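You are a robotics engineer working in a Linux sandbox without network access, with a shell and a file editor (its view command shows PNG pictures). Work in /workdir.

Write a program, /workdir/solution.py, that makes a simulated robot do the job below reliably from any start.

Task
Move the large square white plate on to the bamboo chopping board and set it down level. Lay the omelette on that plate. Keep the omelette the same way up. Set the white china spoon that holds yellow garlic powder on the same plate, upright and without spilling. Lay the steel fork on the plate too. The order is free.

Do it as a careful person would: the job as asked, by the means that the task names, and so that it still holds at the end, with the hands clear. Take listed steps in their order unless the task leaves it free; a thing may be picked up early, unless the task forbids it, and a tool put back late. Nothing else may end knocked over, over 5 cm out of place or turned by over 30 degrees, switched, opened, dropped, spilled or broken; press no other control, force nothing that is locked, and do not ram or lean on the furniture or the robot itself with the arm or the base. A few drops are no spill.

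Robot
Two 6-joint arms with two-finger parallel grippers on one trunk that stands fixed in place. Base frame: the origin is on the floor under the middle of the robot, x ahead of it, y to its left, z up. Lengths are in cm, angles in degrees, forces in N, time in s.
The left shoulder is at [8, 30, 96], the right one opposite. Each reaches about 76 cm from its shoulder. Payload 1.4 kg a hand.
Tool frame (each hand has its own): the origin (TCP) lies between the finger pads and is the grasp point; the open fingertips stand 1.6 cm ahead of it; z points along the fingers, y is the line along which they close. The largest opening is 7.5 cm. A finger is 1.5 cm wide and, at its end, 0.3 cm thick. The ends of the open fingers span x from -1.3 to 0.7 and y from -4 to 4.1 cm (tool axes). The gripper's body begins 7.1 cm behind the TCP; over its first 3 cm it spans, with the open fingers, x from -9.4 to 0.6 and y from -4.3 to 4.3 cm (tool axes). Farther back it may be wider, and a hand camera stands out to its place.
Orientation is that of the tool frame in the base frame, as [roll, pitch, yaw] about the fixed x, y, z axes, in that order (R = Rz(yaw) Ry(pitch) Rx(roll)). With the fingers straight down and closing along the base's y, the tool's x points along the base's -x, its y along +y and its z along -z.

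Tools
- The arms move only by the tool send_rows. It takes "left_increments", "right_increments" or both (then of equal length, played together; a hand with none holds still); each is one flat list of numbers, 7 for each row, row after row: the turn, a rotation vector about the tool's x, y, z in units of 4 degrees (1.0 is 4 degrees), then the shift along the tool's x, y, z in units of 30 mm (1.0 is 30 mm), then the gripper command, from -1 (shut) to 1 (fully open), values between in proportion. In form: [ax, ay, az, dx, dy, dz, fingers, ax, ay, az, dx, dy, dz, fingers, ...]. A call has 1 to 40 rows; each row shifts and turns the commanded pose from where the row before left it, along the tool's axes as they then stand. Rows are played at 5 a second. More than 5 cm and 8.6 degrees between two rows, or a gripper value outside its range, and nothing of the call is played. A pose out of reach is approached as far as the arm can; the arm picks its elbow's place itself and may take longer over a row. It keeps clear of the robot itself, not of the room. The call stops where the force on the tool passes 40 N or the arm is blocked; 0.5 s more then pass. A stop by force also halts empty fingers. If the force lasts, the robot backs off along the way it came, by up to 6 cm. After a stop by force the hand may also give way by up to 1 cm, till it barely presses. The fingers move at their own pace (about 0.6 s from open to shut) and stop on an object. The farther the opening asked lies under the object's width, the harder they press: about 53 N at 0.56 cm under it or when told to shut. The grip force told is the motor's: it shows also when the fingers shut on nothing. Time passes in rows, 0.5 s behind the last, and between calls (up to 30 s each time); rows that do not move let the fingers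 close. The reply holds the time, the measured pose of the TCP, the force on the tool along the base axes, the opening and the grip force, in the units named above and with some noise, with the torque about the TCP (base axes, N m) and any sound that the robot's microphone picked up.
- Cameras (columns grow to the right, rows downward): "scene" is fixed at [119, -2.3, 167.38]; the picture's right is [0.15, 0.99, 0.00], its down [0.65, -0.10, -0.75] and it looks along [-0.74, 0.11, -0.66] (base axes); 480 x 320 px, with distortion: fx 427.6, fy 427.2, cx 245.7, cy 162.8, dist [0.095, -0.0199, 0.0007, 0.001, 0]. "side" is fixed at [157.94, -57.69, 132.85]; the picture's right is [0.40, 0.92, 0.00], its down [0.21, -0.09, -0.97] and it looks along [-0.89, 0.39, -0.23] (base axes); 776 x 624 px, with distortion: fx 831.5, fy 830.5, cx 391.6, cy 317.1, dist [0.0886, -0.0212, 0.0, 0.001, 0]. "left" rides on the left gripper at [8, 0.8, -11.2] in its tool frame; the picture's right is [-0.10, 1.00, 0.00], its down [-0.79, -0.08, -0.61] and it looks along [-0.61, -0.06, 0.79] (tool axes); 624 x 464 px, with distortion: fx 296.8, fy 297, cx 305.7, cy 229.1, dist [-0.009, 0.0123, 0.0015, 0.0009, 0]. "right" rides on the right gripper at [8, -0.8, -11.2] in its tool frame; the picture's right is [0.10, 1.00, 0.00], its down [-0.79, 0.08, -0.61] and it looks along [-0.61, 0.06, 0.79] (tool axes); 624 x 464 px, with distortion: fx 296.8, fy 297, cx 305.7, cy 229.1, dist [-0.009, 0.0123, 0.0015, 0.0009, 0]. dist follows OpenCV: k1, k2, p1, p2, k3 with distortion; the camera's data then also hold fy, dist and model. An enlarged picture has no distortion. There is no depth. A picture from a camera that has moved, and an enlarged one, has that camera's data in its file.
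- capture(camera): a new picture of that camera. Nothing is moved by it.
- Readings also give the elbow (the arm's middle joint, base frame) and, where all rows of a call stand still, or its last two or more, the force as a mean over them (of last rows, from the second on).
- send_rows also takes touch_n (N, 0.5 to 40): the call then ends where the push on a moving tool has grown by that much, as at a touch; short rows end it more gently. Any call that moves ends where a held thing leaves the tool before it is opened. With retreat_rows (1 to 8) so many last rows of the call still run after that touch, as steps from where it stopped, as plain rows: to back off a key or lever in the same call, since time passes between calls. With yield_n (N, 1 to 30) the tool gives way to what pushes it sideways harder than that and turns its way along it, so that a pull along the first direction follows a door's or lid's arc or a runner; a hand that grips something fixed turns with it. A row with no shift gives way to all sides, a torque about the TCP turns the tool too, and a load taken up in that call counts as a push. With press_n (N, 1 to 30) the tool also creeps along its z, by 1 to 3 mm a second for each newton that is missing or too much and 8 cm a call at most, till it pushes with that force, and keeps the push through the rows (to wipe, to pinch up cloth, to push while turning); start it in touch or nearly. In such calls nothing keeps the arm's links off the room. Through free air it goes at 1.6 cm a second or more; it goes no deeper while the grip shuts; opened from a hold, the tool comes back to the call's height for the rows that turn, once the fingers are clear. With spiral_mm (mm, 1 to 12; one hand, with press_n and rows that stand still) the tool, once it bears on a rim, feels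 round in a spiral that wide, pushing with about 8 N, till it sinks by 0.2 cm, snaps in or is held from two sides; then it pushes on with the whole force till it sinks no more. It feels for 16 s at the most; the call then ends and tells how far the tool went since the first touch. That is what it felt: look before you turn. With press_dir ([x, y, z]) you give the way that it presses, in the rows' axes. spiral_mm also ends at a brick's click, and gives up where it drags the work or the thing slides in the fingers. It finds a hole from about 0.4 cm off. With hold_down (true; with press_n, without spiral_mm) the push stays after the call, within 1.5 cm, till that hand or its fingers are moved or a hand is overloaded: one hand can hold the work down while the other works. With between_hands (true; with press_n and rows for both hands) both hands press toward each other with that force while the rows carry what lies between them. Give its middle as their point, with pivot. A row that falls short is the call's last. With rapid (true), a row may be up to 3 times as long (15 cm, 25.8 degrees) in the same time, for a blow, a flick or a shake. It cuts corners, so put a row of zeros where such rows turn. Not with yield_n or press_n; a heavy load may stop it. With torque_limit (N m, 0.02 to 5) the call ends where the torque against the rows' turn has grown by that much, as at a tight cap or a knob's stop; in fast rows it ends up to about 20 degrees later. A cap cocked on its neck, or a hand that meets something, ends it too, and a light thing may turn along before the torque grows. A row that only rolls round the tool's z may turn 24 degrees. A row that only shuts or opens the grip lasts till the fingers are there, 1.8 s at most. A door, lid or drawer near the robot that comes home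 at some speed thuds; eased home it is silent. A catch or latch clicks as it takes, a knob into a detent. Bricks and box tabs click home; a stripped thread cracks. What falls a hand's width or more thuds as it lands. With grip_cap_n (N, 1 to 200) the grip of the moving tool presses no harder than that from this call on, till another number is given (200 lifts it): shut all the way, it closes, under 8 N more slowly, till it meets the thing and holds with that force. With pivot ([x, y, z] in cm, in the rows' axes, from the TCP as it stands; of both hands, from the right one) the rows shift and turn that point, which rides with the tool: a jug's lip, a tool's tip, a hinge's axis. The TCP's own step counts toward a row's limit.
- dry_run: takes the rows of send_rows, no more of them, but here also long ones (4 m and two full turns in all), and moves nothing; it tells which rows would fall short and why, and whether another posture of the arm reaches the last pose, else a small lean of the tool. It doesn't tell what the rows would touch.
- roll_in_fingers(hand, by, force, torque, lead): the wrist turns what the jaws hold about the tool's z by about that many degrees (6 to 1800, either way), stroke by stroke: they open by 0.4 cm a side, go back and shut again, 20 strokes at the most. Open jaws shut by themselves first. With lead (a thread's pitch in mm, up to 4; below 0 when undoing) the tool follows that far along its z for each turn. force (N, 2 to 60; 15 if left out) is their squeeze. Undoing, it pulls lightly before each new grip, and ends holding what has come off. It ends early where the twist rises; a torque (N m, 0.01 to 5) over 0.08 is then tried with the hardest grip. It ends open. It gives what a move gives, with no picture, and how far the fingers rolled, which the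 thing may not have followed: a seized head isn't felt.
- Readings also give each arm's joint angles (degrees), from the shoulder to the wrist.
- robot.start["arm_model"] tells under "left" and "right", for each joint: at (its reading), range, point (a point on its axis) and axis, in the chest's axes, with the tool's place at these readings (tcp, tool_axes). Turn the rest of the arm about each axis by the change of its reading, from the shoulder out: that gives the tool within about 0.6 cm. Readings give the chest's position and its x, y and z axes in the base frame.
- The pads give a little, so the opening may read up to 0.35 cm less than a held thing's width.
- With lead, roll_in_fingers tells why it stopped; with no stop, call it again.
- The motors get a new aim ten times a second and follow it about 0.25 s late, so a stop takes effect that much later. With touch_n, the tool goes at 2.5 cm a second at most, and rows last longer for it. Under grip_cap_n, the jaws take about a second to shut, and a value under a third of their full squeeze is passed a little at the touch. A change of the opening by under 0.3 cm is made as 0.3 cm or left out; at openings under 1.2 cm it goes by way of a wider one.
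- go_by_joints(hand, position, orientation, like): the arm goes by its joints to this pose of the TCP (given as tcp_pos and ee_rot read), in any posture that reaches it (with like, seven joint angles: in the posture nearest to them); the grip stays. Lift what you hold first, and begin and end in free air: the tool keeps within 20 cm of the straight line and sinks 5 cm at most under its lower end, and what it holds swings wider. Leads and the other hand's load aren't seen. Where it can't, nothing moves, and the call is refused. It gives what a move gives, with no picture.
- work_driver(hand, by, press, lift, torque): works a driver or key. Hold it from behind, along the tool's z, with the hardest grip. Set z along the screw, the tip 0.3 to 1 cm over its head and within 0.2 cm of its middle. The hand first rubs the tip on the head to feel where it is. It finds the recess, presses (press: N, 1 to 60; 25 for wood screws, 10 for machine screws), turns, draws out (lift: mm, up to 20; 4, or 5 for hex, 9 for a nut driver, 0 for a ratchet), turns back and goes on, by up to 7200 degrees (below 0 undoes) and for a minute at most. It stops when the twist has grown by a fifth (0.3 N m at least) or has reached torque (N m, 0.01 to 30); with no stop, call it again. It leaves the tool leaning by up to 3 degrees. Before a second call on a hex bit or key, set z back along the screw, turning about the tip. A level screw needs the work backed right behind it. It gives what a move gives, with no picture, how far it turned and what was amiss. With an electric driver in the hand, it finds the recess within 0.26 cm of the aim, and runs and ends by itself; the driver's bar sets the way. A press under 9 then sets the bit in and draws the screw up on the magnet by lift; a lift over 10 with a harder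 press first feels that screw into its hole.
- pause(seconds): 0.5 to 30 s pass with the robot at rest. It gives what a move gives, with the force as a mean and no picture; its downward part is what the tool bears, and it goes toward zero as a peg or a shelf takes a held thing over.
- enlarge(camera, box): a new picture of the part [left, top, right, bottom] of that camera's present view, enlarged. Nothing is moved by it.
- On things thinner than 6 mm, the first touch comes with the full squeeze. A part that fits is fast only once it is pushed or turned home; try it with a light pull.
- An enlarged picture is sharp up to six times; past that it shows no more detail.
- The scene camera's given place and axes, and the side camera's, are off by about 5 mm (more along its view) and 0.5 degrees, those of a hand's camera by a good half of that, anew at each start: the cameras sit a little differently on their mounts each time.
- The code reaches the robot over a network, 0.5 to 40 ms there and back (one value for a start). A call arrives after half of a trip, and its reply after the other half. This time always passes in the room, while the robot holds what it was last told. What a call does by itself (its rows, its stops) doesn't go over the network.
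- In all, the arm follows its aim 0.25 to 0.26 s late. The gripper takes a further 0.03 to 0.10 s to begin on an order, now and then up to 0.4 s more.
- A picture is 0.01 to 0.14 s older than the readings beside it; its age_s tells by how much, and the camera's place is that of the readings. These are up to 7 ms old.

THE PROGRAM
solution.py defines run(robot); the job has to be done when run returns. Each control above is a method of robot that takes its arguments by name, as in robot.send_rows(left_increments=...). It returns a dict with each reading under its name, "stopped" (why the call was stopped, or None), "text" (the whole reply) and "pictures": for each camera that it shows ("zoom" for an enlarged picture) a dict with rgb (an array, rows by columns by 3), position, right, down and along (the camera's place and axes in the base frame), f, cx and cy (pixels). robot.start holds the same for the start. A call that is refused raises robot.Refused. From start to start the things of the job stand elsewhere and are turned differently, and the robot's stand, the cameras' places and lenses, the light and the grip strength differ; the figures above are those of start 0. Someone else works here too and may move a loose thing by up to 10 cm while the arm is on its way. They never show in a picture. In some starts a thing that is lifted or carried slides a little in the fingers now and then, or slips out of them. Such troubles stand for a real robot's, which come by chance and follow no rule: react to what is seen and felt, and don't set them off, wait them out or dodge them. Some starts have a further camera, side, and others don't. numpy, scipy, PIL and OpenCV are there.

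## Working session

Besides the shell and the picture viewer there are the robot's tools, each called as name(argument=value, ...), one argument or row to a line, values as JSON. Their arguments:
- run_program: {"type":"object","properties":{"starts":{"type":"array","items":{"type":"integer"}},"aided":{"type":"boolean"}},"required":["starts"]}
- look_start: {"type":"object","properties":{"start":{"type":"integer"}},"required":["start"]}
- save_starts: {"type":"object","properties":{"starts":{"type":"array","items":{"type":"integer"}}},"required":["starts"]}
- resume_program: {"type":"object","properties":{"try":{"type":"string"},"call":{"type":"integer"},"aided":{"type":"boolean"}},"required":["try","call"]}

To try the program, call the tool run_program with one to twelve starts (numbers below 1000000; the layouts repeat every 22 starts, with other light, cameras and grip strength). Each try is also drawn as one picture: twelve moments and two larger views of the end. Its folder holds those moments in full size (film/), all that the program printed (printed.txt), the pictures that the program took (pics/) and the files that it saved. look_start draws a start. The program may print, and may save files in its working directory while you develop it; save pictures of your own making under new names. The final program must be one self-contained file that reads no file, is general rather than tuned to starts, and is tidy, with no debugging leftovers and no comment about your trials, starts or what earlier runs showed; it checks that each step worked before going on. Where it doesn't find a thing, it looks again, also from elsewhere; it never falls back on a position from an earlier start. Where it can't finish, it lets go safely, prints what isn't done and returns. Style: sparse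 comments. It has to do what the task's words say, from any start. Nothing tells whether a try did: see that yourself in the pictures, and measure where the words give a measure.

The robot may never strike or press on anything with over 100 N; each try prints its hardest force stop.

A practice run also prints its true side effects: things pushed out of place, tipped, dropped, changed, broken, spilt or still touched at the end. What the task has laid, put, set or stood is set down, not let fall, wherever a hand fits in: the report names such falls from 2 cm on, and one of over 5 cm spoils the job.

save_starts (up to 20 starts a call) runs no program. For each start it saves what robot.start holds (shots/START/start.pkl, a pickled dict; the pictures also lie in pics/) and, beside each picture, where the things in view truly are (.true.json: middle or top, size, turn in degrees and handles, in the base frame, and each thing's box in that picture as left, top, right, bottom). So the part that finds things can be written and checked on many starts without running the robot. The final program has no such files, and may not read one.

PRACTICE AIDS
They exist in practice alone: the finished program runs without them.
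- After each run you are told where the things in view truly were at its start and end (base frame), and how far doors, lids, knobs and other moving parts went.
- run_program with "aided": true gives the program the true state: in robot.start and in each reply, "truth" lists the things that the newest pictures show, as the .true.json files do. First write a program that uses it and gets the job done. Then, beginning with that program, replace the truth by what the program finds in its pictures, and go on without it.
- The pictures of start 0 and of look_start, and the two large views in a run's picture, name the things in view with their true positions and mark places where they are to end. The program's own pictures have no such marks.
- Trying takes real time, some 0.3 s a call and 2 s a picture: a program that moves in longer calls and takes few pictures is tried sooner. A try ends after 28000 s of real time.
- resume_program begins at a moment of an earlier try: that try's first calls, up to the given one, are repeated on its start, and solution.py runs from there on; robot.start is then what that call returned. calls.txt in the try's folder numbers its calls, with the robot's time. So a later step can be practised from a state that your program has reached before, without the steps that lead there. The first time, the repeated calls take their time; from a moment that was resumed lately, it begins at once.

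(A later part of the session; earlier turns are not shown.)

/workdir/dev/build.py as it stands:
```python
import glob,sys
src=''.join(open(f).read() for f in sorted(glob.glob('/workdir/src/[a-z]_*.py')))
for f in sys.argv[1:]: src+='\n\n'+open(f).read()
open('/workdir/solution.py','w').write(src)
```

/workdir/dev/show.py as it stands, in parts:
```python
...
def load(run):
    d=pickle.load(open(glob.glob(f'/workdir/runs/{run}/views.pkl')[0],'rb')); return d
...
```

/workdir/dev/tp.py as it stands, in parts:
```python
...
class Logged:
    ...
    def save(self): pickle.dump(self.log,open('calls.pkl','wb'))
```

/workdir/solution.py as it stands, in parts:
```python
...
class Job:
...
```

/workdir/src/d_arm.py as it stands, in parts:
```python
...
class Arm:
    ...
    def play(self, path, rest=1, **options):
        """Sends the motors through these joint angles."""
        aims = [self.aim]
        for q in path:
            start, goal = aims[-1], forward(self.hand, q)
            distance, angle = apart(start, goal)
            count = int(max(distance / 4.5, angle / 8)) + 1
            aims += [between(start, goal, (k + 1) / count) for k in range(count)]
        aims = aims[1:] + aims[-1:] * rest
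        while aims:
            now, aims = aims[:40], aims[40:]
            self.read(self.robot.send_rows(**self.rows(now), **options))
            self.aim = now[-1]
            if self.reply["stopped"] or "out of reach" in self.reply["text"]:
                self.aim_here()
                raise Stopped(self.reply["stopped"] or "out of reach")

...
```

run_program(
  starts=[300,301,302,303,304,305,306,307,308,309,310,311],
  aided=false,
)

```text
start 300: the program ran to its end; ended at 281 s after 164 calls; force stops 0; side effects: none; picture: runs/029_start300/film.png
truly, at the start (base frame, cm): square dinner plate middle [50.0, -12.0, 93.1], turned -90.0 degrees; chopping board top [50.7, 10.5, 91.7], turned 0.0 degrees; omelette middle [46.5, 33.0, 91.0]; china garlic spoon middle [54.7, 43.5, 91.4], turned -128.0 degrees; fork middle [39.5, 36.7, 91.1], turned 61.0 degrees; bamboo chopping board middle [49.0, 13.0, 90.9], turned 0.0 degrees; kitchen scale tare button middle [39.4, -17.5, 91.9], slid to -0.0 (shut 0.0, open 0.2); kitchen scale middle [48.0, -12.0, 90.9], turned -90.0 degrees
truly, at the end (base frame, cm): square dinner plate middle [49.4, 11.6, 93.0], turned -90.0 degrees; chopping board top [50.7, 10.5, 91.7], turned 0.0 degrees; omelette middle [48.5, 7.1, 93.6]; china garlic spoon middle [52.3, 15.4, 93.9], turned 160.0 degrees; fork middle [49.2, 12.1, 94.1], turned -22.0 degrees; kitchen scale tare button middle [39.4, -17.5, 91.9], slid to -0.0 (shut 0.0, open 0.2); kitchen scale middle [48.0, -12.0, 90.9], turned -90.0 degrees; bamboo chopping board middle [49.0, 13.0, 90.9], turned 0.0 degrees
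truly, parts that move: kitchen scale tare button slides from 0 (shut) to 2 (open) mm: -0 at the start, -0 to -0 on the way, -0 at the end; top right island drawer slides from 0 (shut) to 475 (open) mm: 0 at the start, 0 to 0 on the way, 0 at the end; second right island drawer slides from 0 (shut) to 475 (open) mm: 0 at the start, 0 to 0 on the way, 0 at the end; island cupboard door turns from 0 (shut) to 108 (open) degrees: 0 at the start, 0 to 0 on the way, 0 at the end

start 301: the program ran to its end; ended at 327 s after 190 calls; force stops 0; side effects: none; picture: runs/029_start301/film.png
truly, at the start (base frame, cm): square dinner plate middle [50.0, -12.0, 93.1], turned -90.0 degrees; chopping board top [50.7, 10.5, 91.7], turned 0.0 degrees; omelette middle [46.5, 33.0, 91.0]; china garlic spoon middle [56.9, 41.3, 91.4], turned 45.0 degrees; fork middle [41.1, 46.8, 91.1], turned 69.0 degrees; bamboo chopping board middle [49.0, 13.0, 90.9], turned 0.0 degrees; kitchen scale tare button middle [39.4, -17.5, 91.9], slid to -0.0 (shut 0.0, open 0.2); kitchen scale middle [48.0, -12.0, 90.9], turned -90.0 degrees
truly, at the end (base frame, cm): square dinner plate middle [50.1, 11.9, 93.0], turned -90.0 degrees; chopping board top [50.7, 10.5, 91.7], turned 0.0 degrees; omelette middle [47.2, 8.1, 93.6]; china garlic spoon middle [50.3, 16.7, 93.9], turned -23.0 degrees; fork middle [50.1, 12.4, 94.1], turned -24.0 degrees; kitchen scale tare button middle [39.4, -17.5, 91.9], slid to -0.0 (shut 0.0, open 0.2); bamboo chopping board middle [49.0, 13.0, 90.9], turned 0.0 degrees; kitchen scale middle [48.0, -12.0, 90.9], turned -90.0 degrees
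truly, parts that move: kitchen scale tare button slides from 0 (shut) to 2 (open) mm: -0 at the start, -0 to -0 on the way, -0 at the end; top right island drawer slides from 0 (shut) to 475 (open) mm: 0 at the start, 0 to 0 on the way, 0 at the end; second right island drawer slides from 0 (shut) to 475 (open) mm: 0 at the start, 0 to 0 on the way, 0 at the end

start 302: the program ran to its end; ended at 289 s after 160 calls; force stops 0; side effects: none; picture: runs/029_start302/film.png
truly, at the start (base frame, cm): square dinner plate middle [50.0, -12.0, 93.1], turned -90.0 degrees; chopping board top [50.7, 10.5, 91.7], turned 0.0 degrees; omelette middle [46.5, 33.0, 91.0]; china garlic spoon middle [57.2, 42.0, 91.4], turned -117.0 degrees; fork middle [43.0, 48.3, 91.1], turned -107.0 degrees; bamboo chopping board middle [49.0, 13.0, 90.9], turned 0.0 degrees; kitchen scale tare button middle [39.4, -17.5, 91.9], slid to -0.0 (shut 0.0, open 0.2); kitchen scale middle [48.0, -12.0, 90.9], turned -90.0 degrees
truly, at the end (base frame, cm): square dinner plate middle [50.5, 11.1, 93.0], turned -91.0 degrees; chopping board top [50.7, 10.5, 91.7], turned 0.0 degrees; omelette middle [49.3, 6.6, 93.6]; china garlic spoon middle [52.8, 15.3, 93.9], turned 161.0 degrees; fork middle [50.9, 11.4, 94.1], turned 158.0 degrees; kitchen scale tare button middle [39.4, -17.5, 91.9], slid to -0.0 (shut 0.0, open 0.2); bamboo chopping board middle [49.0, 13.0, 90.9], turned 0.0 degrees; kitchen scale middle [48.0, -12.0, 90.9], turned -90.0 degrees
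truly, parts that move: kitchen scale tare button slides from 0 (shut) to 2 (open) mm: -0 at the start, -0 to -0 on the way, -0 at the end; top right island drawer slides from 0 (shut) to 475 (open) mm: 0 at the start, 0 to 0 on the way, 0 at the end; second right island drawer slides from 0 (shut) to 475 (open) mm: 0 at the start, 0 to 0 on the way, 0 at the end

start 303: the program ran to its end; ended at 292 s after 166 calls; force stops 0; side effects: none; picture: runs/029_start303/film.png
truly, at the start (base frame, cm): square dinner plate middle [55.0, -7.0, 93.1], turned -90.0 degrees; chopping board top [55.7, 15.5, 91.7], turned 0.0 degrees; omelette middle [51.5, 38.0, 91.0]; china garlic spoon middle [56.2, 46.8, 91.4], turned -156.0 degrees; fork middle [42.8, 50.3, 91.1], turned -95.0 degrees; kitchen scale tare button middle [44.4, -12.5, 91.9], slid to -0.0 (shut 0.0, open 0.2); bamboo chopping board middle [54.0, 18.0, 90.9], turned 0.0 degrees; kitchen scale middle [53.0, -7.0, 90.9], turned -90.0 degrees; top right island drawer middle [62.7, -13.0, 77.9], slid to 0.0 (shut 0.0, open 47.5); island cupboard door middle [42.9, 44.9, 51.0], turned to 0.0 degrees (shut 0.0, open 108.0); second right island drawer middle [62.7, -13.0, 63.5], slid to 0.0 (shut 0.0, open 47.5)
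truly, at the end (base frame, cm): square dinner plate middle [54.2, 17.0, 93.0], turned -90.0 degrees; chopping board top [55.7, 15.5, 91.7], turned 0.0 degrees; omelette middle [52.2, 13.1, 93.6]; china garlic spoon middle [57.0, 21.8, 93.9], turned 167.0 degrees; fork middle [54.9, 18.1, 94.1], turned 165.0 degrees; kitchen scale tare button middle [44.4, -12.5, 91.9], slid to -0.0 (shut 0.0, open 0.2); bamboo chopping board middle [54.0, 18.0, 90.9], turned 0.0 degrees; kitchen scale middle [53.0, -7.0, 90.9], turned -90.0 degrees
truly, parts that move: kitchen scale tare button slides from 0 (shut) to 2 (open) mm: -0 at the start, -0 to -0 on the way, -0 at the end; top right island drawer slides from 0 (shut) to 475 (open) mm: 0 at the start, 0 to 0 on the way, 0 at the end; island cupboard door turns from 0 (shut) to 108 (open) degrees: 0 at the start, 0 to 0 on the way, 0 at the end; second right island drawer slides from 0 (shut) to 475 (open) mm: 0 at the start, 0 to 0 on the way, 0 at the end

start 304: the program ran to its end; ended at 285 s after 161 calls; force stops 0; side effects: none; picture: runs/029_start304/film.png
truly, at the start (base frame, cm): square dinner plate middle [50.0, -12.0, 93.1], turned -90.0 degrees; chopping board top [50.7, 10.5, 91.7], turned 0.0 degrees; omelette middle [46.5, 33.0, 91.0]; china garlic spoon middle [58.0, 32.1, 91.4], turned -93.0 degrees; fork middle [37.9, 46.8, 91.1], turned -90.0 degrees; bamboo chopping board middle [49.0, 13.0, 90.9], turned 0.0 degrees; kitchen scale tare button middle [39.4, -17.5, 91.9], slid to -0.0 (shut 0.0, open 0.2); kitchen scale middle [48.0, -12.0, 90.9], turned -90.0 degrees
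truly, at the end (base frame, cm): square dinner plate middle [48.8, 11.6, 93.0], turned -90.0 degrees; chopping board top [50.7, 10.5, 91.7], turned 0.0 degrees; omelette middle [46.5, 8.1, 93.5]; china garlic spoon middle [51.9, 15.8, 93.9], turned 152.0 degrees; fork middle [49.9, 12.4, 94.1], turned 156.0 degrees; kitchen scale tare button middle [39.4, -17.5, 91.9], slid to -0.0 (shut 0.0, open 0.2); kitchen scale middle [48.0, -12.0, 90.9], turned -90.0 degrees; bamboo chopping board middle [49.0, 13.0, 90.9], turned 0.0 degrees
truly, parts that move: kitchen scale tare button slides from 0 (shut) to 2 (open) mm: -0 at the start, -0 to -0 on the way, -0 at the end; top right island drawer slides from 0 (shut) to 475 (open) mm: 0 at the start, 0 to 0 on the way, 0 at the end; second right island drawer slides from 0 (shut) to 475 (open) mm: 0 at the start, 0 to 0 on the way, 0 at the end; island cupboard door turns from 0 (shut) to 108 (open) degrees: 0 at the start, 0 to 0 on the way, 0 at the end

start 305: the program ran to its end; ended at 317 s after 163 calls; force stops 0; side effects: none; picture: runs/029_start305/film.png
truly, at the start (base frame, cm): square dinner plate middle [50.0, -12.0, 93.1], turned -90.0 degrees; chopping board top [50.7, 10.5, 91.7], turned 0.0 degrees; omelette middle [46.5, 33.0, 91.0]; china garlic spoon middle [54.8, 28.7, 91.4], turned 168.0 degrees; fork middle [43.4, 39.2, 91.1], turned -180.0 degrees; bamboo chopping board middle [49.0, 13.0, 90.9], turned 0.0 degrees; kitchen scale tare button middle [39.4, -17.5, 91.9], slid to -0.0 (shut 0.0, open 0.2); kitchen scale middle [48.0, -12.0, 90.9], turned -90.0 degrees
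truly, at the end (base frame, cm): square dinner plate middle [49.2, 11.8, 93.0], turned -90.0 degrees; chopping board top [50.7, 10.5, 91.7], turned 0.0 degrees; omelette middle [46.8, 8.1, 93.6]; china garlic spoon middle [52.2, 15.4, 93.9], turned 157.0 degrees; fork middle [49.4, 12.2, 94.1], turned 159.0 degrees; kitchen scale tare button middle [39.4, -17.5, 91.9], slid to -0.0 (shut 0.0, open 0.2); bamboo chopping board middle [49.0, 13.0, 90.9], turned 0.0 degrees; kitchen scale middle [48.0, -12.0, 90.9], turned -90.0 degrees
truly, parts that move: kitchen scale tare button slides from 0 (shut) to 2 (open) mm: -0 at the start, -0 to -0 on the way, -0 at the end; top right island drawer slides from 0 (shut) to 475 (open) mm: 0 at the start, 0 to 0 on the way, 0 at the end; second right island drawer slides from 0 (shut) to 475 (open) mm: 0 at the start, 0 to 0 on the way, 0 at the end; island cupboard door turns from 0 (shut) to 108 (open) degrees: 0 at the start, 0 to 0 on the way, 0 at the end

start 306: the program ran to its end; ended at 287 s after 164 calls; force stops 0; side effects: none; picture: runs/029_start306/film.png
truly, at the start (base frame, cm): square dinner plate middle [50.0, -12.0, 93.1], turned -90.0 degrees; chopping board top [50.7, 10.5, 91.7], turned 0.0 degrees; omelette middle [46.5, 33.0, 91.0]; china garlic spoon middle [56.3, 32.0, 91.4], turned -147.0 degrees; fork middle [44.8, 45.5, 91.1], turned 12.0 degrees; bamboo chopping board middle [49.0, 13.0, 90.9], turned 0.0 degrees; kitchen scale tare button middle [39.4, -17.5, 91.9], slid to -0.0 (shut 0.0, open 0.2); kitchen scale middle [48.0, -12.0, 90.9], turned -90.0 degrees
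truly, at the end (base frame, cm): square dinner plate middle [49.0, 11.7, 93.0], turned -89.0 degrees; chopping board top [50.7, 10.5, 91.7], turned 0.0 degrees; omelette middle [46.7, 7.8, 93.6]; china garlic spoon middle [53.0, 15.0, 93.9], turned 155.0 degrees; fork middle [48.9, 12.4, 94.1], turned -23.0 degrees; kitchen scale tare button middle [39.4, -17.5, 91.9], slid to -0.0 (shut 0.0, open 0.2); kitchen scale middle [48.0, -12.0, 90.9], turned -90.0 degrees; bamboo chopping board middle [49.0, 13.0, 90.9], turned 0.0 degrees
truly, parts that move: kitchen scale tare button slides from 0 (shut) to 2 (open) mm: -0 at the start, -0 to -0 on the way, -0 at the end; top right island drawer slides from 0 (shut) to 475 (open) mm: 0 at the start, 0 to 0 on the way, 0 at the end; second right island drawer slides from 0 (shut) to 475 (open) mm: 0 at the start, 0 to 0 on the way, 0 at the end; island cupboard door turns from 0 (shut) to 108 (open) degrees: 0 at the start, 0 to 0 on the way, 0 at the end

start 307: the program ran to its end; ended at 302 s after 177 calls; force stops 0; side effects: none; picture: runs/029_start307/film.png
truly, at the start (base frame, cm): square dinner plate middle [50.0, -17.0, 93.1], turned -90.0 degrees; chopping board top [50.7, 5.5, 91.7], turned 0.0 degrees; omelette middle [46.5, 28.0, 91.0]; china garlic spoon middle [57.0, 29.9, 91.4], turned -90.0 degrees; fork middle [38.0, 32.0, 91.1], turned -90.0 degrees; kitchen scale tare button middle [39.4, -22.5, 91.9], slid to -0.0 (shut 0.0, open 0.2); bamboo chopping board middle [49.0, 8.0, 90.9], turned 0.0 degrees; kitchen scale middle [48.0, -17.0, 90.9], turned -90.0 degrees
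truly, at the end (base frame, cm): square dinner plate middle [49.2, 6.5, 93.0], turned -89.0 degrees; chopping board top [50.7, 5.5, 91.7], turned 0.0 degrees; omelette middle [46.2, 2.7, 93.6]; china garlic spoon middle [50.0, 10.3, 93.9], turned -14.0 degrees; fork middle [49.5, 6.5, 94.1], turned 151.0 degrees; kitchen scale tare button middle [39.4, -22.5, 91.9], slid to -0.0 (shut 0.0, open 0.2); kitchen scale middle [48.0, -17.0, 90.9], turned -90.0 degrees; bamboo chopping board middle [49.0, 8.0, 90.9], turned 0.0 degrees
truly, parts that move: kitchen scale tare button slides from 0 (shut) to 2 (open) mm: -0 at the start, -0 to -0 on the way, -0 at the end; top right island drawer slides from 0 (shut) to 475 (open) mm: 0 at the start, 0 to 0 on the way, 0 at the end; second right island drawer slides from 0 (shut) to 475 (open) mm: 0 at the start, 0 to 0 on the way, 0 at the end; island cupboard door turns from 0 (shut) to 108 (open) degrees: 0 at the start, 0 to 0 on the way, 0 at the end

start 308: the program ran to its end; ended at 276 s after 161 calls; force stops 0; side effects: none; picture: runs/029_start308/film.png
truly, at the start (base frame, cm): square dinner plate middle [50.0, -12.0, 93.1], turned -90.0 degrees; chopping board top [50.7, 10.5, 91.7], turned 0.0 degrees; omelette middle [46.5, 33.0, 91.0]; china garlic spoon middle [57.9, 30.4, 91.4], turned 100.0 degrees; fork middle [35.4, 42.6, 91.1], turned 83.0 degrees; bamboo chopping board middle [49.0, 13.0, 90.9], turned 0.0 degrees; kitchen scale tare button middle [39.4, -17.5, 91.9], slid to -0.0 (shut 0.0, open 0.2); kitchen scale middle [48.0, -12.0, 90.9], turned -90.0 degrees
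truly, at the end (base frame, cm): square dinner plate middle [49.8, 11.1, 93.0], turned -93.0 degrees; chopping board top [50.7, 10.5, 91.7], turned 0.0 degrees; omelette middle [47.2, 7.1, 93.6]; china garlic spoon middle [52.9, 14.6, 93.9], turned 150.0 degrees; fork middle [50.2, 11.5, 94.2], turned -23.0 degrees; kitchen scale tare button middle [39.4, -17.5, 91.9], slid to -0.0 (shut 0.0, open 0.2); kitchen scale middle [48.0, -12.0, 90.9], turned -90.0 degrees; bamboo chopping board middle [49.0, 13.0, 90.9], turned 0.0 degrees
truly, parts that move: kitchen scale tare button slides from 0 (shut) to 2 (open) mm: -0 at the start, -0 to -0 on the way, -0 at the end; top right island drawer slides from 0 (shut) to 475 (open) mm: 0 at the start, 0 to 0 on the way, 0 at the end; second right island drawer slides from 0 (shut) to 475 (open) mm: 0 at the start, 0 to 0 on the way, 0 at the end; island cupboard door turns from 0 (shut) to 108 (open) degrees: 0 at the start, 0 to 0 on the way, 0 at the end

start 309: the program ran to its end; ended at 313 s after 160 calls; force stops 0; side effects: none; picture: runs/029_start309/film.png
truly, at the start (base frame, cm): square dinner plate middle [55.0, -22.0, 93.1], turned -90.0 degrees; chopping board top [55.7, 0.5, 91.7], turned 0.0 degrees; omelette middle [51.5, 23.0, 91.0]; china garlic spoon middle [58.8, 29.0, 91.4], turned 113.0 degrees; fork middle [41.5, 28.7, 91.1], turned -78.0 degrees; kitchen scale middle [53.0, -22.0, 90.9], turned -90.0 degrees; top right island drawer middle [62.7, -28.0, 77.9], slid to 0.0 (shut 0.0, open 47.5); bamboo chopping board middle [54.0, 3.0, 90.9], turned 0.0 degrees; island cupboard door middle [42.9, 29.9, 51.0], turned to 0.0 degrees (shut 0.0, open 108.0);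 second right island drawer middle [62.7, -28.0, 63.5], slid to 0.0 (shut 0.0, open 47.5)
truly, at the end (base frame, cm): square dinner plate middle [54.0, 1.7, 93.0], turned -76.0 degrees; chopping board top [55.7, 0.5, 91.7], turned 0.0 degrees; omelette middle [51.1, -1.7, 93.6]; china garlic spoon middle [58.0, 5.1, 93.9], turned 153.0 degrees; fork middle [54.3, 2.5, 94.1], turned -28.0 degrees; kitchen scale tare button middle [44.4, -27.5, 91.9], slid to -0.0 (shut 0.0, open 0.2); kitchen scale middle [53.0, -22.0, 90.9], turned -90.0 degrees
truly, parts that move: top right island drawer slides from 0 (shut) to 475 (open) mm: 0 at the start, 0 to 0 on the way, 0 at the end; island cupboard door turns from 0 (shut) to 108 (open) degrees: 0 at the start, 0 to 0 on the way, 0 at the end; second right island drawer slides from 0 (shut) to 475 (open) mm: 0 at the start, 0 to 0 on the way, 0 at the end; kitchen scale tare button slides from 0 (shut) to 2 (open) mm: -0 at the start, -0 to -0 on the way, -0 at the end

start 310: the program ran to its end; ended at 293 s after 163 calls; force stops 0; side effects: none; picture: runs/029_start310/film.png
truly, at the start (base frame, cm): square dinner plate middle [50.0, -12.0, 93.1], turned -90.0 degrees; chopping board top [50.7, 10.5, 91.7], turned 0.0 degrees; omelette middle [46.5, 33.0, 91.0]; china garlic spoon middle [54.1, 41.5, 91.4], turned 93.0 degrees; fork middle [38.3, 38.6, 91.1], turned -132.0 degrees; bamboo chopping board middle [49.0, 13.0, 90.9], turned 0.0 degrees; kitchen scale tare button middle [39.4, -17.5, 91.9], slid to -0.0 (shut 0.0, open 0.2); kitchen scale middle [48.0, -12.0, 90.9], turned -90.0 degrees
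truly, at the end (base frame, cm): square dinner plate middle [48.8, 11.3, 93.0], turned -90.0 degrees; chopping board top [50.7, 10.5, 91.7], turned 0.0 degrees; omelette middle [46.7, 7.6, 93.5]; china garlic spoon middle [49.2, 16.0, 93.9], turned -26.0 degrees; fork middle [49.3, 12.2, 94.1], turned 158.0 degrees; kitchen scale tare button middle [39.4, -17.5, 91.9], slid to -0.0 (shut 0.0, open 0.2); kitchen scale middle [48.0, -12.0, 90.9], turned -90.0 degrees; bamboo chopping board middle [49.0, 13.0, 90.9], turned 0.0 degrees
truly, parts that move: kitchen scale tare button slides from 0 (shut) to 2 (open) mm: -0 at the start, -0 to -0 on the way, -0 at the end; top right island drawer slides from 0 (shut) to 475 (open) mm: 0 at the start, 0 to 0 on the way, 0 at the end; second right island drawer slides from 0 (shut) to 475 (open) mm: 0 at the start, 0 to 0 on the way, 0 at the end; island cupboard door turns from 0 (shut) to 108 (open) degrees: 0 at the start, 0 to 0 on the way, 0 at the end

start 311: the program ran to its end; ended at 282 s after 162 calls; force stops 0; side effects: none; picture: runs/029_start311/film.png
truly, at the start (base frame, cm): square dinner plate middle [55.0, -7.0, 93.1], turned -90.0 degrees; chopping board top [55.7, 15.5, 91.7], turned 0.0 degrees; omelette middle [51.5, 38.0, 91.0]; china garlic spoon middle [62.0, 39.9, 91.4], turned -90.0 degrees; fork middle [43.0, 42.0, 91.1], turned -90.0 degrees; kitchen scale tare button middle [44.4, -12.5, 91.9], slid to -0.0 (shut 0.0, open 0.2); bamboo chopping board middle [54.0, 18.0, 90.9], turned 0.0 degrees; kitchen scale middle [53.0, -7.0, 90.9], turned -90.0 degrees; top right island drawer middle [62.7, -13.0, 77.9], slid to 0.0 (shut 0.0, open 47.5); island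 cupboard door middle [42.9, 44.9, 51.0], turned to 0.0 degrees (shut 0.0, open 108.0); second right island drawer middle [62.7, -13.0, 63.5], slid to 0.0 (shut 0.0, open 47.5)
truly, at the end (base frame, cm): square dinner plate middle [54.1, 16.6, 93.0], turned -89.0 degrees; chopping board top [55.7, 15.5, 91.7], turned 0.0 degrees; omelette middle [52.0, 12.8, 93.6]; china garlic spoon middle [53.9, 21.6, 93.9], turned -2.0 degrees; fork middle [54.3, 17.5, 94.1], turned 164.0 degrees; kitchen scale tare button middle [44.4, -12.5, 91.9], slid to -0.0 (shut 0.0, open 0.2); bamboo chopping board middle [54.0, 18.0, 90.9], turned 0.0 degrees; kitchen scale middle [53.0, -7.0, 90.9], turned -90.0 degrees
truly, parts that move: kitchen scale tare button slides from 0 (shut) to 2 (open) mm: -0 at the start, -0 to -0 on the way, -0 at the end; top right island drawer slides from 0 (shut) to 475 (open) mm: 0 at the start, 0 to 0 on the way, 0 at the end; island cupboard door turns from 0 (shut) to 108 (open) degrees: 0 at the start, 0 to 0 on the way, 0 at the end; second right island drawer slides from 0 (shut) to 475 (open) mm: 0 at the start, 0 to 0 on the way, 0 at the end
```

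```bash
cd /workdir; cat runs/029_*/printed.txt | head; ls runs/029_start301/film runs/029_start301/pics | tr '\n' ' ' | sed 's/[0-9]*_[a-z]*\.json //g' | cut -c1-1500; echo; python3 - <<'E'
from PIL import Image, ImageDraw
import glob
print(Image.open('runs/029_start301/film.png').size)
for f in sorted(glob.glob('runs/029_start301/film/*'))[-3:]: print(f, Image.open(f).size)
E
cut -d' ' -f1,4 runs/029_start301/calls.txt | sed 's/send_rows/S/;s/enlarge/z/;s/capture/c/;s/dry_run/d/' | tr -d ' ' | tr '\n' ' '
```

```text
runs/029_start301/film: 00_0s.png 01_16s.png 02_40s.png 03_62s.png 04_81s.png 05_105s.png 06_133s.png 07_162s.png 08_206s.png 09_248s.png 10_290s.png 11_327s.png  runs/029_start301/pics: 000_left.png 000_right.png 000_scene.png 000_side.png 005_zoom.png 006_zoom.png 008_zoom.png 012_left.png 017_left.png 021_left.png 025_left.png 029_left.png 032_left.png 033_zoom.png 037_zoom.png 038_zoom.png 039_zoom.png 040_zoom.png 041_zoom.png 042_zoom.png 044_zoom.png 045_zoom.png 052_zoom.png 058_zoom.png 066_zoom.png 076_zoom.png 077_zoom.png 078_zoom.png 079_zoom.png 080_zoom.png 085_left.png 086_zoom.png 090_left.png 091_zoom.png 096_left.png 097_zoom.png 102_left.png 103_zoom.png 113_zoom.png 114_zoom.png 115_zoom.png 116_zoom.png 118_zoom.png 122_left.png 123_zoom.png 127_left.png 128_zoom.png 133_left.png 134_zoom.png 139_left.png 140_zoom.png 150_zoom.png 151_zoom.png 152_zoom.png 153_zoom.png 155_zoom.png 159_left.png 160_zoom.png 163_left.png 164_zoom.png 169_left.png 170_zoom.png 180_zoom.png 181_zoom.png 182_zoom.png 183_zoom.png 185_zoom.png 186_zoom.png 187_zoom.png 188_zoom.png 192_left.png 193_zoom.png 197_left.png 198_zoom.png 202_left.png 203_zoom.png 207_left.png 208_zoom.png 217_zoom.png 218_zoom.png 219_zoom.png 220_zoom.png 222_zoom.png 

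(1280, 1000)
runs/029_start301/film/09_248s.png (640, 400)
runs/029_start301/film/10_290s.png (640, 400)
runs/029_start301/film/11_327s.png (640, 400)
1d 2S 3d 4S 5z 6z 7z 8S 9d 10S 11c 12d 13S 14c 15d 16S 17c 18d 19S 20c 21d 22S 23c 24d 25S 26c 27z 28d 29S 30z 31z 32z 33z 34z 35z 36z 37z 38d 39S 40d 41S 42z 43S 44S 45S 46S 47z 48S 49S 50S 51S 52S 53z 54S 55S 56S 57S 58S 59d 60S 61z 62z 63z 64z 65z 66S 67d 68S 69c 70z 71S 72S 73c 74z 75S 76S 77S 78c 79z 80S 81S 82S 83c 84z 85S 86S 87S 88S 89S 90S 91d 92S 93z 94z 95z 96z 97z 98S 99d 100S 101c 102z 103S 104S 105c 106z 107S 108S 109S 110c 111z 112S 113S 114S 115c 116z 117S 118S 119S 120S 121S 122S 123d 124S 125z 126z 127z 128z 129z 130S 131d 132S 133c 134z 135S 136S 137c 138z 139S 140S 141S 142c 143z 144S 145S 146S 147S 148S 149S 150d 151S 152z 153z 154z 155z 156z 157z 158z 159z 160S 161d 162S 163c 164z 165S 166S 167c 168z 169S 170S 171S 172c 173z 174S 175S 176c 177z 178S 179S 180S 181S 182S 183S 184d 185S 186z 187z 188z 189z 190z 
```

View /workdir/runs/029_start301/film.png

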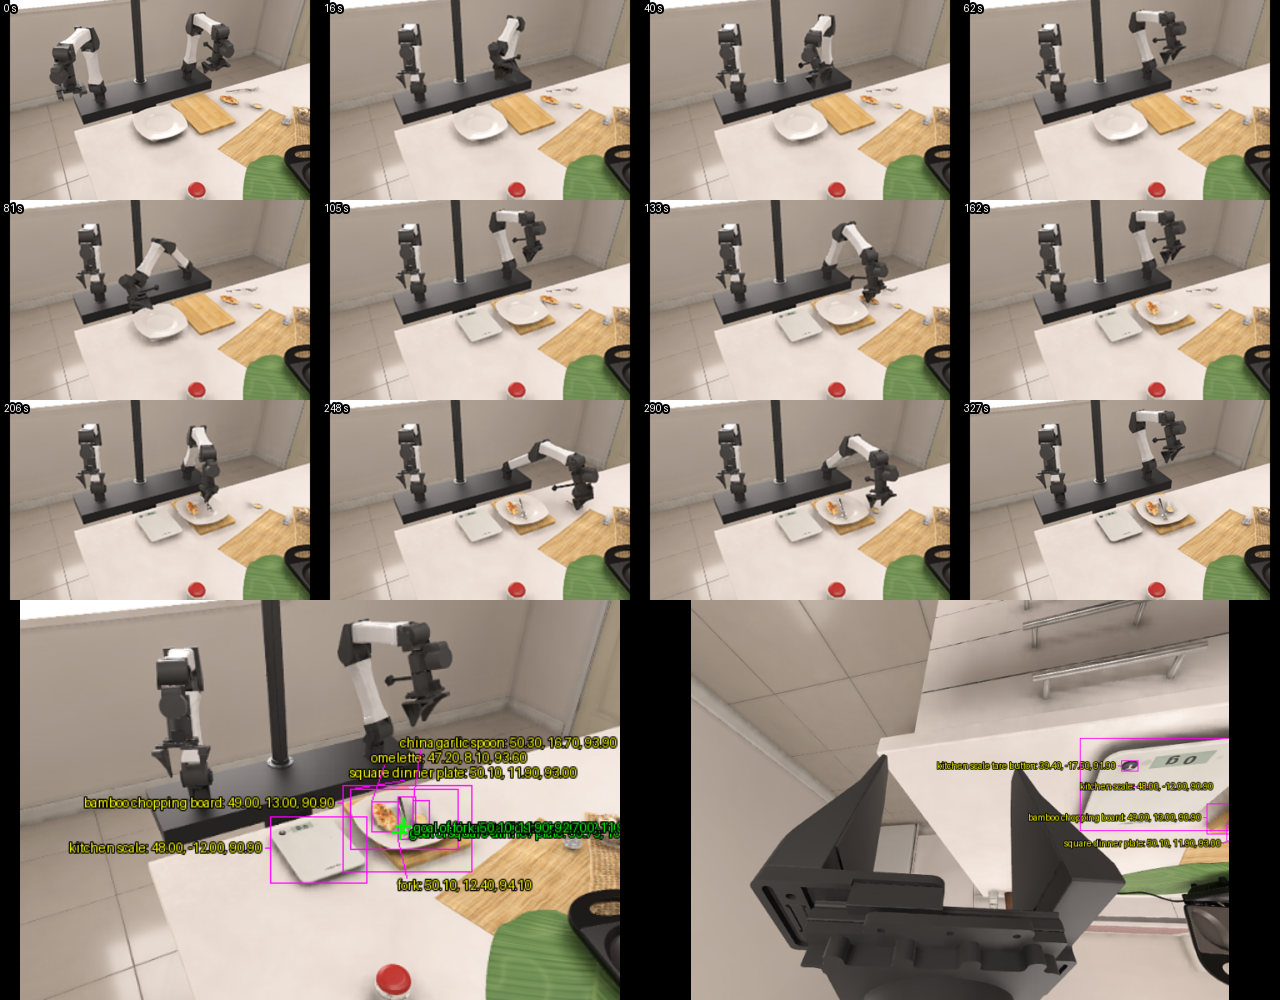

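```bash
cd /workdir; cat > dev/ends.py <<'E'
import glob,sys
from PIL import Image, ImageDraw
runs=sorted(glob.glob('runs/'+sys.argv[1]))
W,H=400,300
M=Image.new('RGB',(W*4,H*((len(runs)+3)//4)))
for k,r in enumerate(runs):
    z=sorted(glob.glob(r+'/pics/*_zoom.png'))[-5]
    im=Image.open(z).convert('RGB'); im.thumbnail((W,H)); ImageDraw.Draw(im).text((4,4),r[5:],fill='red')
    M.paste(im,(k%4*W,k//4*H))
M.save('/tmp/ends.png')
E
python3 dev/ends.py '029_*'
cat > dev/seq.py <<'E'
import glob,sys
from PIL import Image, ImageDraw
r,a,b=sys.argv[1],int(sys.argv[2]),int(sys.argv[3])
fs=[f for f in sorted(glob.glob(f'runs/{r}/pics/*.png')) if a<=int(f.split('/')[-1][:3])<=b]
W,H=312,232
M=Image.new('RGB',(W*5,H*((len(fs)+4)//5)))
for k,f in enumerate(fs):
    im=Image.open(f).convert('RGB'); im.thumbnail((W,H)); ImageDraw.Draw(im).text((4,4),f.split('/')[-1],fill='red')
    M.paste(im,(k%5*W,k//5*H))
M.save(sys.argv[4])
E
python3 dev/seq.py 029_start301 159 203 /tmp/s1.png
cut -d' ' -f1,4 runs/029_start307/calls.txt | sed 's/send_rows/S/;s/enlarge/z/;s/capture/c/;s/dry_run/d/' | tr -d ' ' | tr '\n' ' '; echo; ls runs/029_start307/pics | grep png | tr '\n' ' ' | sed 's/.png//g'
```

```text
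1d 2S 3d 4S 5z 6z 7z 8S 9d 10S 11c 12d 13S 14c 15d 16S 17c 18d 19S 20c 21d 22S 23c 24d 25S 26c 27z 28d 29S 30z 31z 32z 33z 34z 35z 36z 37z 38d 39S 40d 41d 42S 43d 44S 45z 46z 47z 48z 49z 50d 51S 52d 53S 54z 55S 56S 57S 58z 59S 60S 61S 62S 63S 64S 65z 66S 67S 68S 69S 70S 71d 72S 73z 74z 75z 76z 77z 78S 79d 80S 81c 82z 83S 84S 85c 86z 87S 88S 89S 90c 91z 92S 93S 94S 95S 96S 97S 98c 99z 100S 101S 102S 103S 104S 105S 106S 107d 108S 109z 110z 111z 112z 113z 114S 115d 116S 117c 118z 119S 120S 121c 122z 123S 124S 125S 126c 127z 128S 129S 130S 131c 132z 133S 134S 135S 136S 137S 138S 139S 140d 141S 142z 143z 144z 145z 146z 147S 148d 149S 150c 151z 152S 153S 154c 155z 156S 157S 158S 159c 160z 161S 162S 163c 164z 165S 166S 167S 168S 169S 170S 171d 172S 173z 174z 175z 176z 177z 
000_left 000_right 000_scene 000_side 005_zoom 006_zoom 008_zoom 012_left 016_left 020_left 024_left 027_left 031_left 032_zoom 035_zoom 036_zoom 037_zoom 038_zoom 039_zoom 040_zoom 042_zoom 044_zoom 054_zoom 055_zoom 056_zoom 057_zoom 058_zoom 064_zoom 069_zoom 078_zoom 088_zoom 089_zoom 090_zoom 091_zoom 092_zoom 097_left 098_zoom 102_left 103_zoom 108_left 109_zoom 117_left 118_zoom 130_zoom 131_zoom 132_zoom 133_zoom 134_zoom 139_left 140_zoom 144_left 145_zoom 150_left 151_zoom 156_left 157_zoom 168_zoom 169_zoom 170_zoom 171_zoom 172_zoom 177_left 178_zoom 181_left 182_zoom 187_left 188_zoom 191_left 192_zoom 202_zoom 203_zoom 204_zoom 205_zoom 207_zoom 
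```

View /tmp/ends.png

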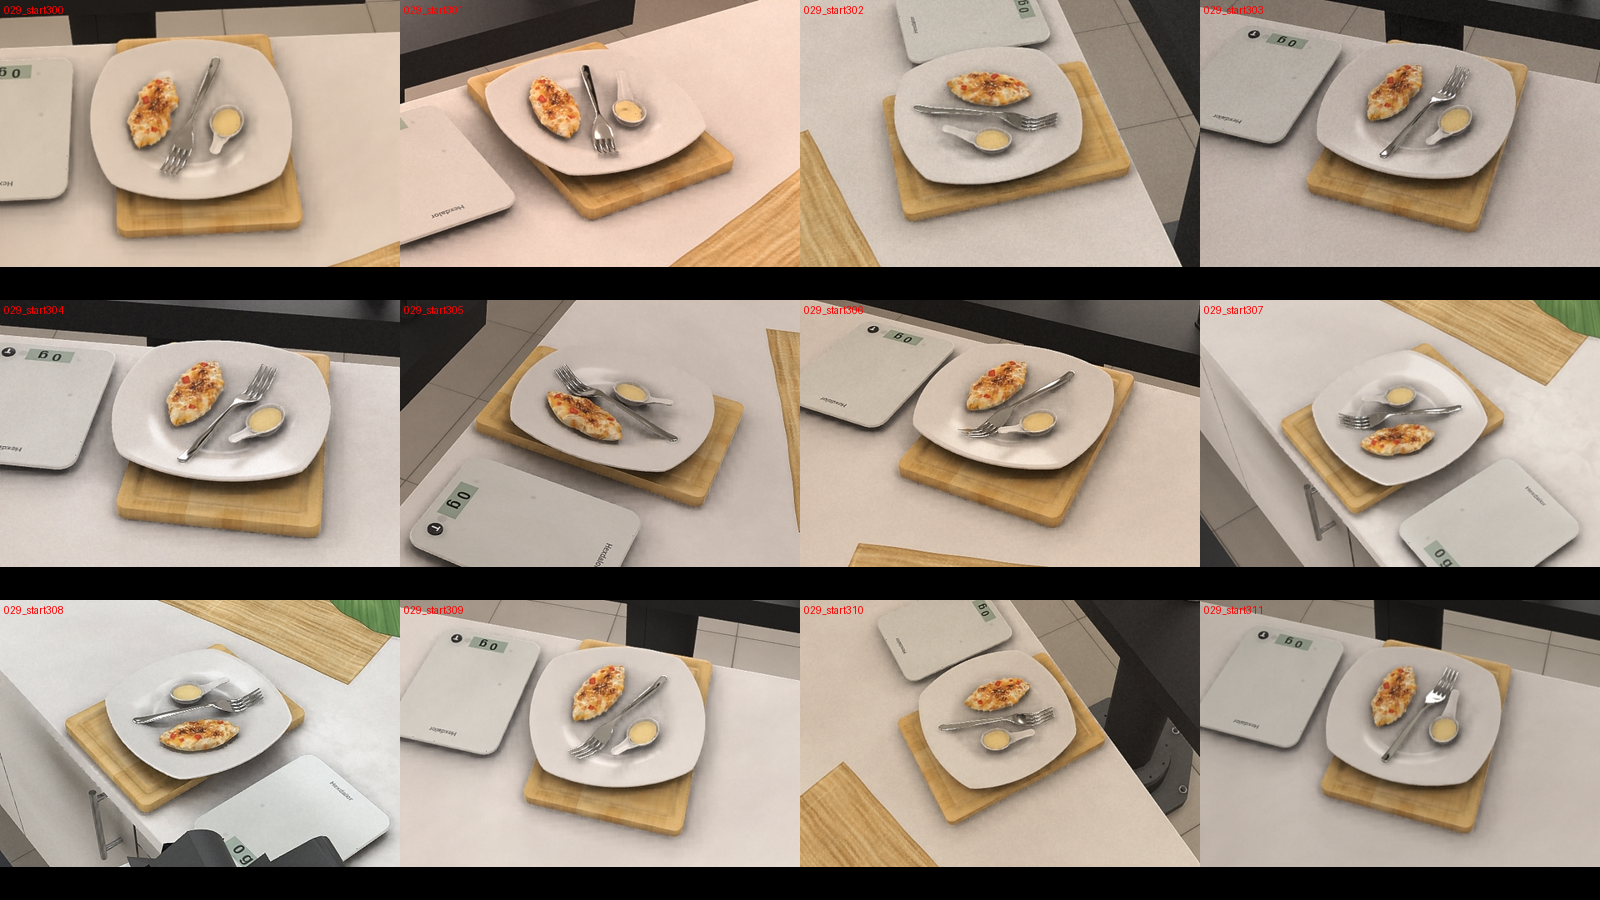

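View /tmp/s1.png

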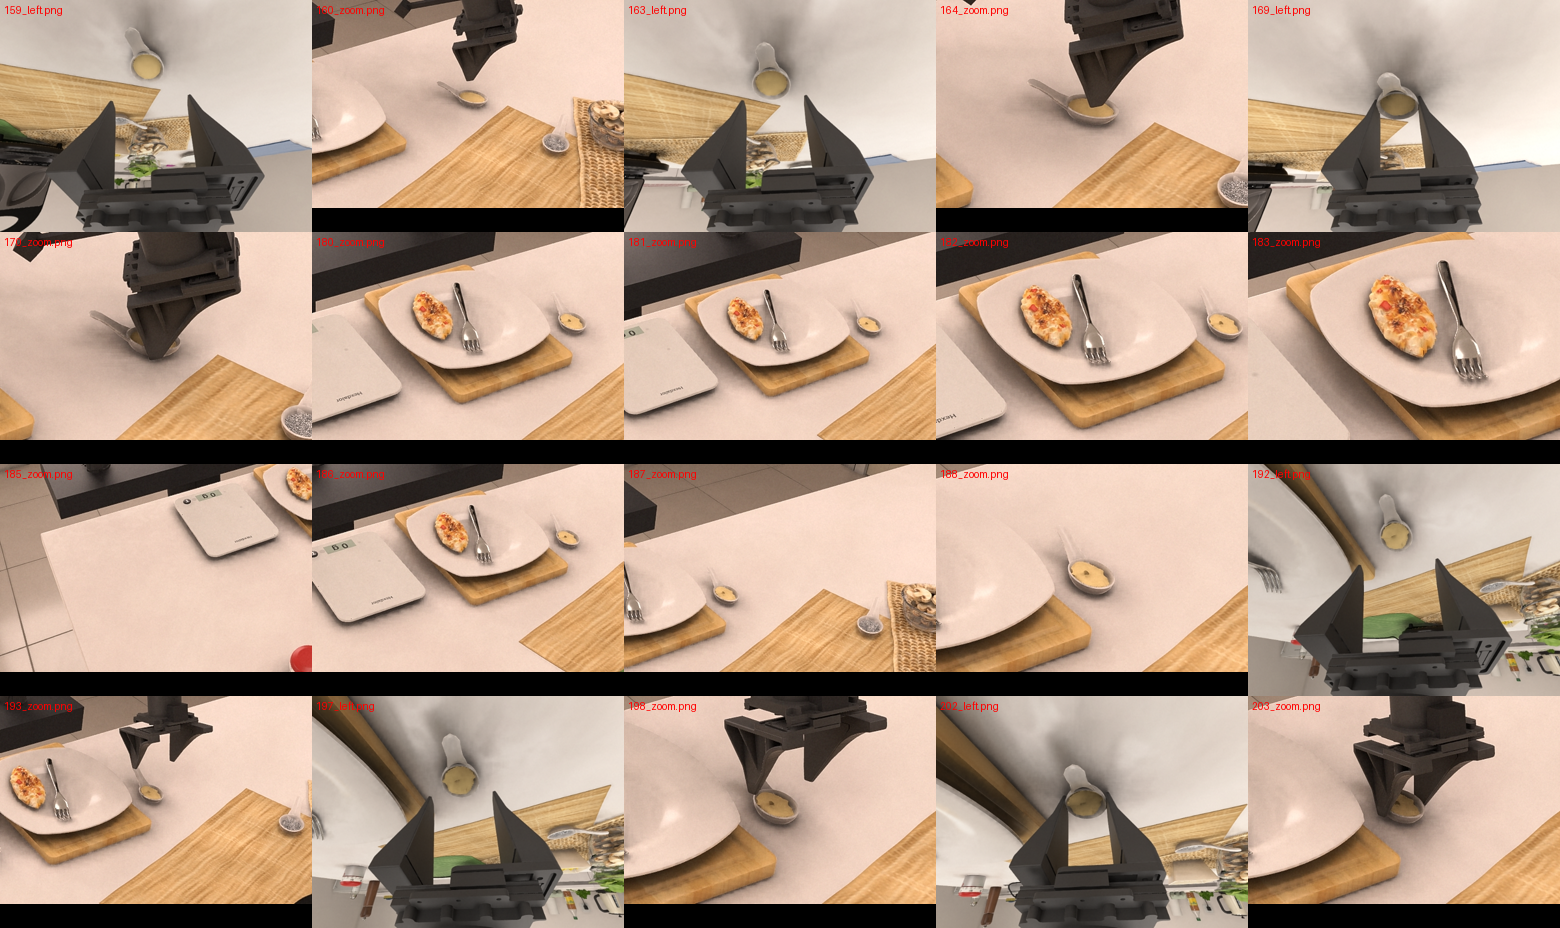

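```bash
cd /workdir; sed -n 36,56p runs/029_start307/calls.txt | tr '\n' ';'; python3 dev/build.py dev/tp.py dev/trace.py; cat >> solution.py <<'E'


Job.next_thing=lambda self: None
E
```

```text
36 51.2 s enlarge;37 52.4 s enlarge;38 52.7 s dry_run;39 53.8 s send_rows;40 53.9 s dry_run;41 53.9 s dry_run;42 61.5 s send_rows;43 61.5 s dry_run;44 68.9 s send_rows;45 68.9 s enlarge;46 69.5 s enlarge;47 69.5 s enlarge;48 71.0 s enlarge;49 71.7 s enlarge;50 72.1 s dry_run;51 72.8 s send_rows;52 72.9 s dry_run;53 80.2 s send_rows;54 80.3 s enlarge;55 82.4 s send_rows;56 84.5 s send_rows;
```

run_program(
  starts=[307],
  aided=true,
)

```text
start 307: the program ran to its end; ended at 96 s after 64 calls; force stops 0; side effects: none; picture: runs/030_start307/film.png
truly, at the start (base frame, cm): square dinner plate middle [50.0, -17.0, 93.1], turned -90.0 degrees; chopping board top [50.7, 5.5, 91.7], turned 0.0 degrees; omelette middle [46.5, 28.0, 91.0]; china garlic spoon middle [57.0, 29.9, 91.4], turned -90.0 degrees; fork middle [38.0, 32.0, 91.1], turned -90.0 degrees; kitchen scale tare button middle [39.4, -22.5, 91.9], slid to -0.0 (shut 0.0, open 0.2); bamboo chopping board middle [49.0, 8.0, 90.9], turned 0.0 degrees; kitchen scale middle [48.0, -17.0, 90.9], turned -90.0 degrees
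truly, at the end (base frame, cm): square dinner plate middle [49.0, 6.5, 93.0], turned -92.0 degrees; chopping board top [50.7, 5.5, 91.7], turned 0.0 degrees; omelette middle [46.5, 28.0, 91.0]; china garlic spoon middle [57.0, 29.9, 91.4], turned -90.0 degrees; fork middle [38.0, 32.0, 91.1], turned -90.0 degrees; kitchen scale tare button middle [39.4, -22.5, 91.9], slid to -0.0 (shut 0.0, open 0.2); kitchen scale middle [48.0, -17.0, 90.9], turned -90.0 degrees; bamboo chopping board middle [49.0, 8.0, 90.9], turned 0.0 degrees
truly, parts that move: kitchen scale tare button slides from 0 (shut) to 2 (open) mm: -0 at the start, -0 to -0 on the way, -0 at the end; top right island drawer slides from 0 (shut) to 475 (open) mm: 0 at the start, 0 to 0 on the way, 0 at the end; second right island drawer slides from 0 (shut) to 475 (open) mm: 0 at the start, 0 to 0 on the way, 0 at the end

real 171
```

```bash
cd /workdir; cat > solution.py <<'E'
def run(robot):
    print(robot.start['stopped']); print(robot.start['text'][:1500])
E
```

```text
(no output)
```

resume_program(
  try="029_start307",
  call=42,
  aided=true,
)

```text
start 307: the program ran to its end; ended at 61 s after 0 calls; force stops 0; side effects: none; picture: runs/031_start307/film.png
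truly, at the start (base frame, cm): square dinner plate middle [50.0, -17.0, 93.1], turned -90.0 degrees; chopping board top [50.7, 5.5, 91.7], turned 0.0 degrees; omelette middle [46.5, 28.0, 91.0]; china garlic spoon middle [57.0, 29.9, 91.4], turned -90.0 degrees; fork middle [38.0, 32.0, 91.1], turned -90.0 degrees; kitchen scale tare button middle [39.4, -22.5, 91.9], slid to -0.0 (shut 0.0, open 0.2); bamboo chopping board middle [49.0, 8.0, 90.9], turned 0.0 degrees; kitchen scale middle [48.0, -17.0, 90.9], turned -90.0 degrees
truly, at the end (base frame, cm): square dinner plate middle [50.0, -17.0, 93.1], turned -90.0 degrees; chopping board top [50.7, 5.5, 91.7], turned 0.0 degrees; omelette middle [46.5, 28.0, 91.0]; china garlic spoon middle [57.0, 29.9, 91.4], turned -90.0 degrees; fork middle [38.0, 32.0, 91.1], turned -90.0 degrees; kitchen scale tare button middle [39.4, -22.5, 91.9], slid to -0.0 (shut 0.0, open 0.2); kitchen scale middle [48.0, -17.0, 90.9], turned -90.0 degrees; bamboo chopping board middle [49.0, 8.0, 90.9], turned 0.0 degrees; top right island drawer middle [57.7, -23.0, 77.9], slid to 0.0 (shut 0.0, open 47.5); second right island drawer middle [57.7, -23.0, 63.5], slid to 0.0 (shut 0.0, open 47.5)
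truly, parts that move: kitchen scale tare button slides from 0 (shut) to 2 (open) mm: -0 at the start, -0 to -0 on the way, -0 at the end; top right island drawer slides from 0 (shut) to 475 (open) mm: 0 at the start, 0 to 0 on the way, 0 at the end; second right island drawer slides from 0 (shut) to 475 (open) mm: 0 at the start, 0 to 0 on the way, 0 at the end
None
time: 61.5
left_tcp_pos: [36.23, -15.06, 101.14]
left_ee_rot: [106.0, 1.9, 90.2]
left_wrist_force: [-1.0, 6.2, 0.0]
left_ft_torque: [-0.03, 0.05, -0.05]
left_opening: 3.04
left_grasp_force: 0.0
left_joint angles: [73.9, 46.5, 0.0, 64.1, 24.8, 157.2, -44.9]
left_elbow: [11.9, 9.7, 114.19]
left hand out of reach, approached as far as the arm can: row 35 (row 35: the arm would meet the other arm; short by 0.9 cm and 1.0 degrees)
right_tcp_pos: [21.32, -35.07, 105.23]
right_ee_rot: [-179.5, 19.8, 162.3]
right_wrist_force: [0.2, 0.0, 1.1]
right_ft_torque: [0.01, -0.01, 0.03]
right_opening: 7.5
right_grasp_force: 0.0
right_joint angles: [-17.9, -29.3, 0.0, 109.0, 80.5, 90.4, -0.2]
right_elbow: [-4.4, -26.6, 118.99]
left joints allow a turn about the tool's z of: [70.0, -170.0]
chest position: [0.0, 0.0, 96.01]
chest axes: [[1.0, 0.0, 0.0], [0.0, 1.0, 0.0], [0.0, 0.0, 1.0]]
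```

```bash
cd /workdir; python3 - <<'E'
import glob,pickle,numpy as np
R=[];C=[];L=[]
for f in sorted(glob.glob('shots/*/start.pkl')):
    s=pickle.load(open(f,'rb')); R.append(s['right_tcp_pos']); L.append(s['left_tcp_pos']); C.append(s['pictures']['scene']['position'])
R,C,L=map(np.array,(R,C,L)); print(len(R)); 
for n,a in (('R',R),('L',L),('C',C)): print(n,np.percentile(a,[0,10,50,90,100],axis=0).round(1).T.tolist())
import collections
print(collections.Counter(tuple(np.round(r[:2]/3)*3) for r in R))
E
for r in runs/029_* runs/025_* runs/019_*; do echo -n "$(basename $r | cut -c10-):$(cut -d' ' -f4 $r/calls.txt | awk '$1=="dry_run"&&p=="dry_run"{n++} {p=$1} END{print n+0}') "; done
```

```text
140
R [[23.5, 23.6, 23.8, 30.6, 30.8], [-46.6, -46.4, -46.1, -30.0, -29.8], [88.4, 88.4, 103.4, 103.5, 103.5]]
L [[30.3, 30.5, 30.6, 30.7, 31.2], [29.8, 29.8, 30.0, 30.2, 30.3], [88.4, 88.5, 103.3, 103.3, 103.4]]
C [[-5.1, 59.7, 102.4, 124.8, 161.6], [-91.9, -62.8, 3.1, 70.5, 103.4], [146.9, 154.2, 167.0, 180.5, 210.2]]
Counter({(np.float64(24.0), np.float64(-45.0)): 109, (np.float64(30.0), np.float64(-30.0)): 26, (np.float64(24.0), np.float64(-48.0)): 5})
300:0 301:0 302:0 303:0 304:0 305:0 306:0 307:1 308:0 309:0 310:0 311:0 119:0 201:0 215:0 219:1 233:0 260:0 265:0 269:0 278:0 279:0 34:1 35:0 110:0 111:0 112:0 113:0 114:0 115:0 116:0 117:0 118:0 119:0 120:0 121:0 
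```

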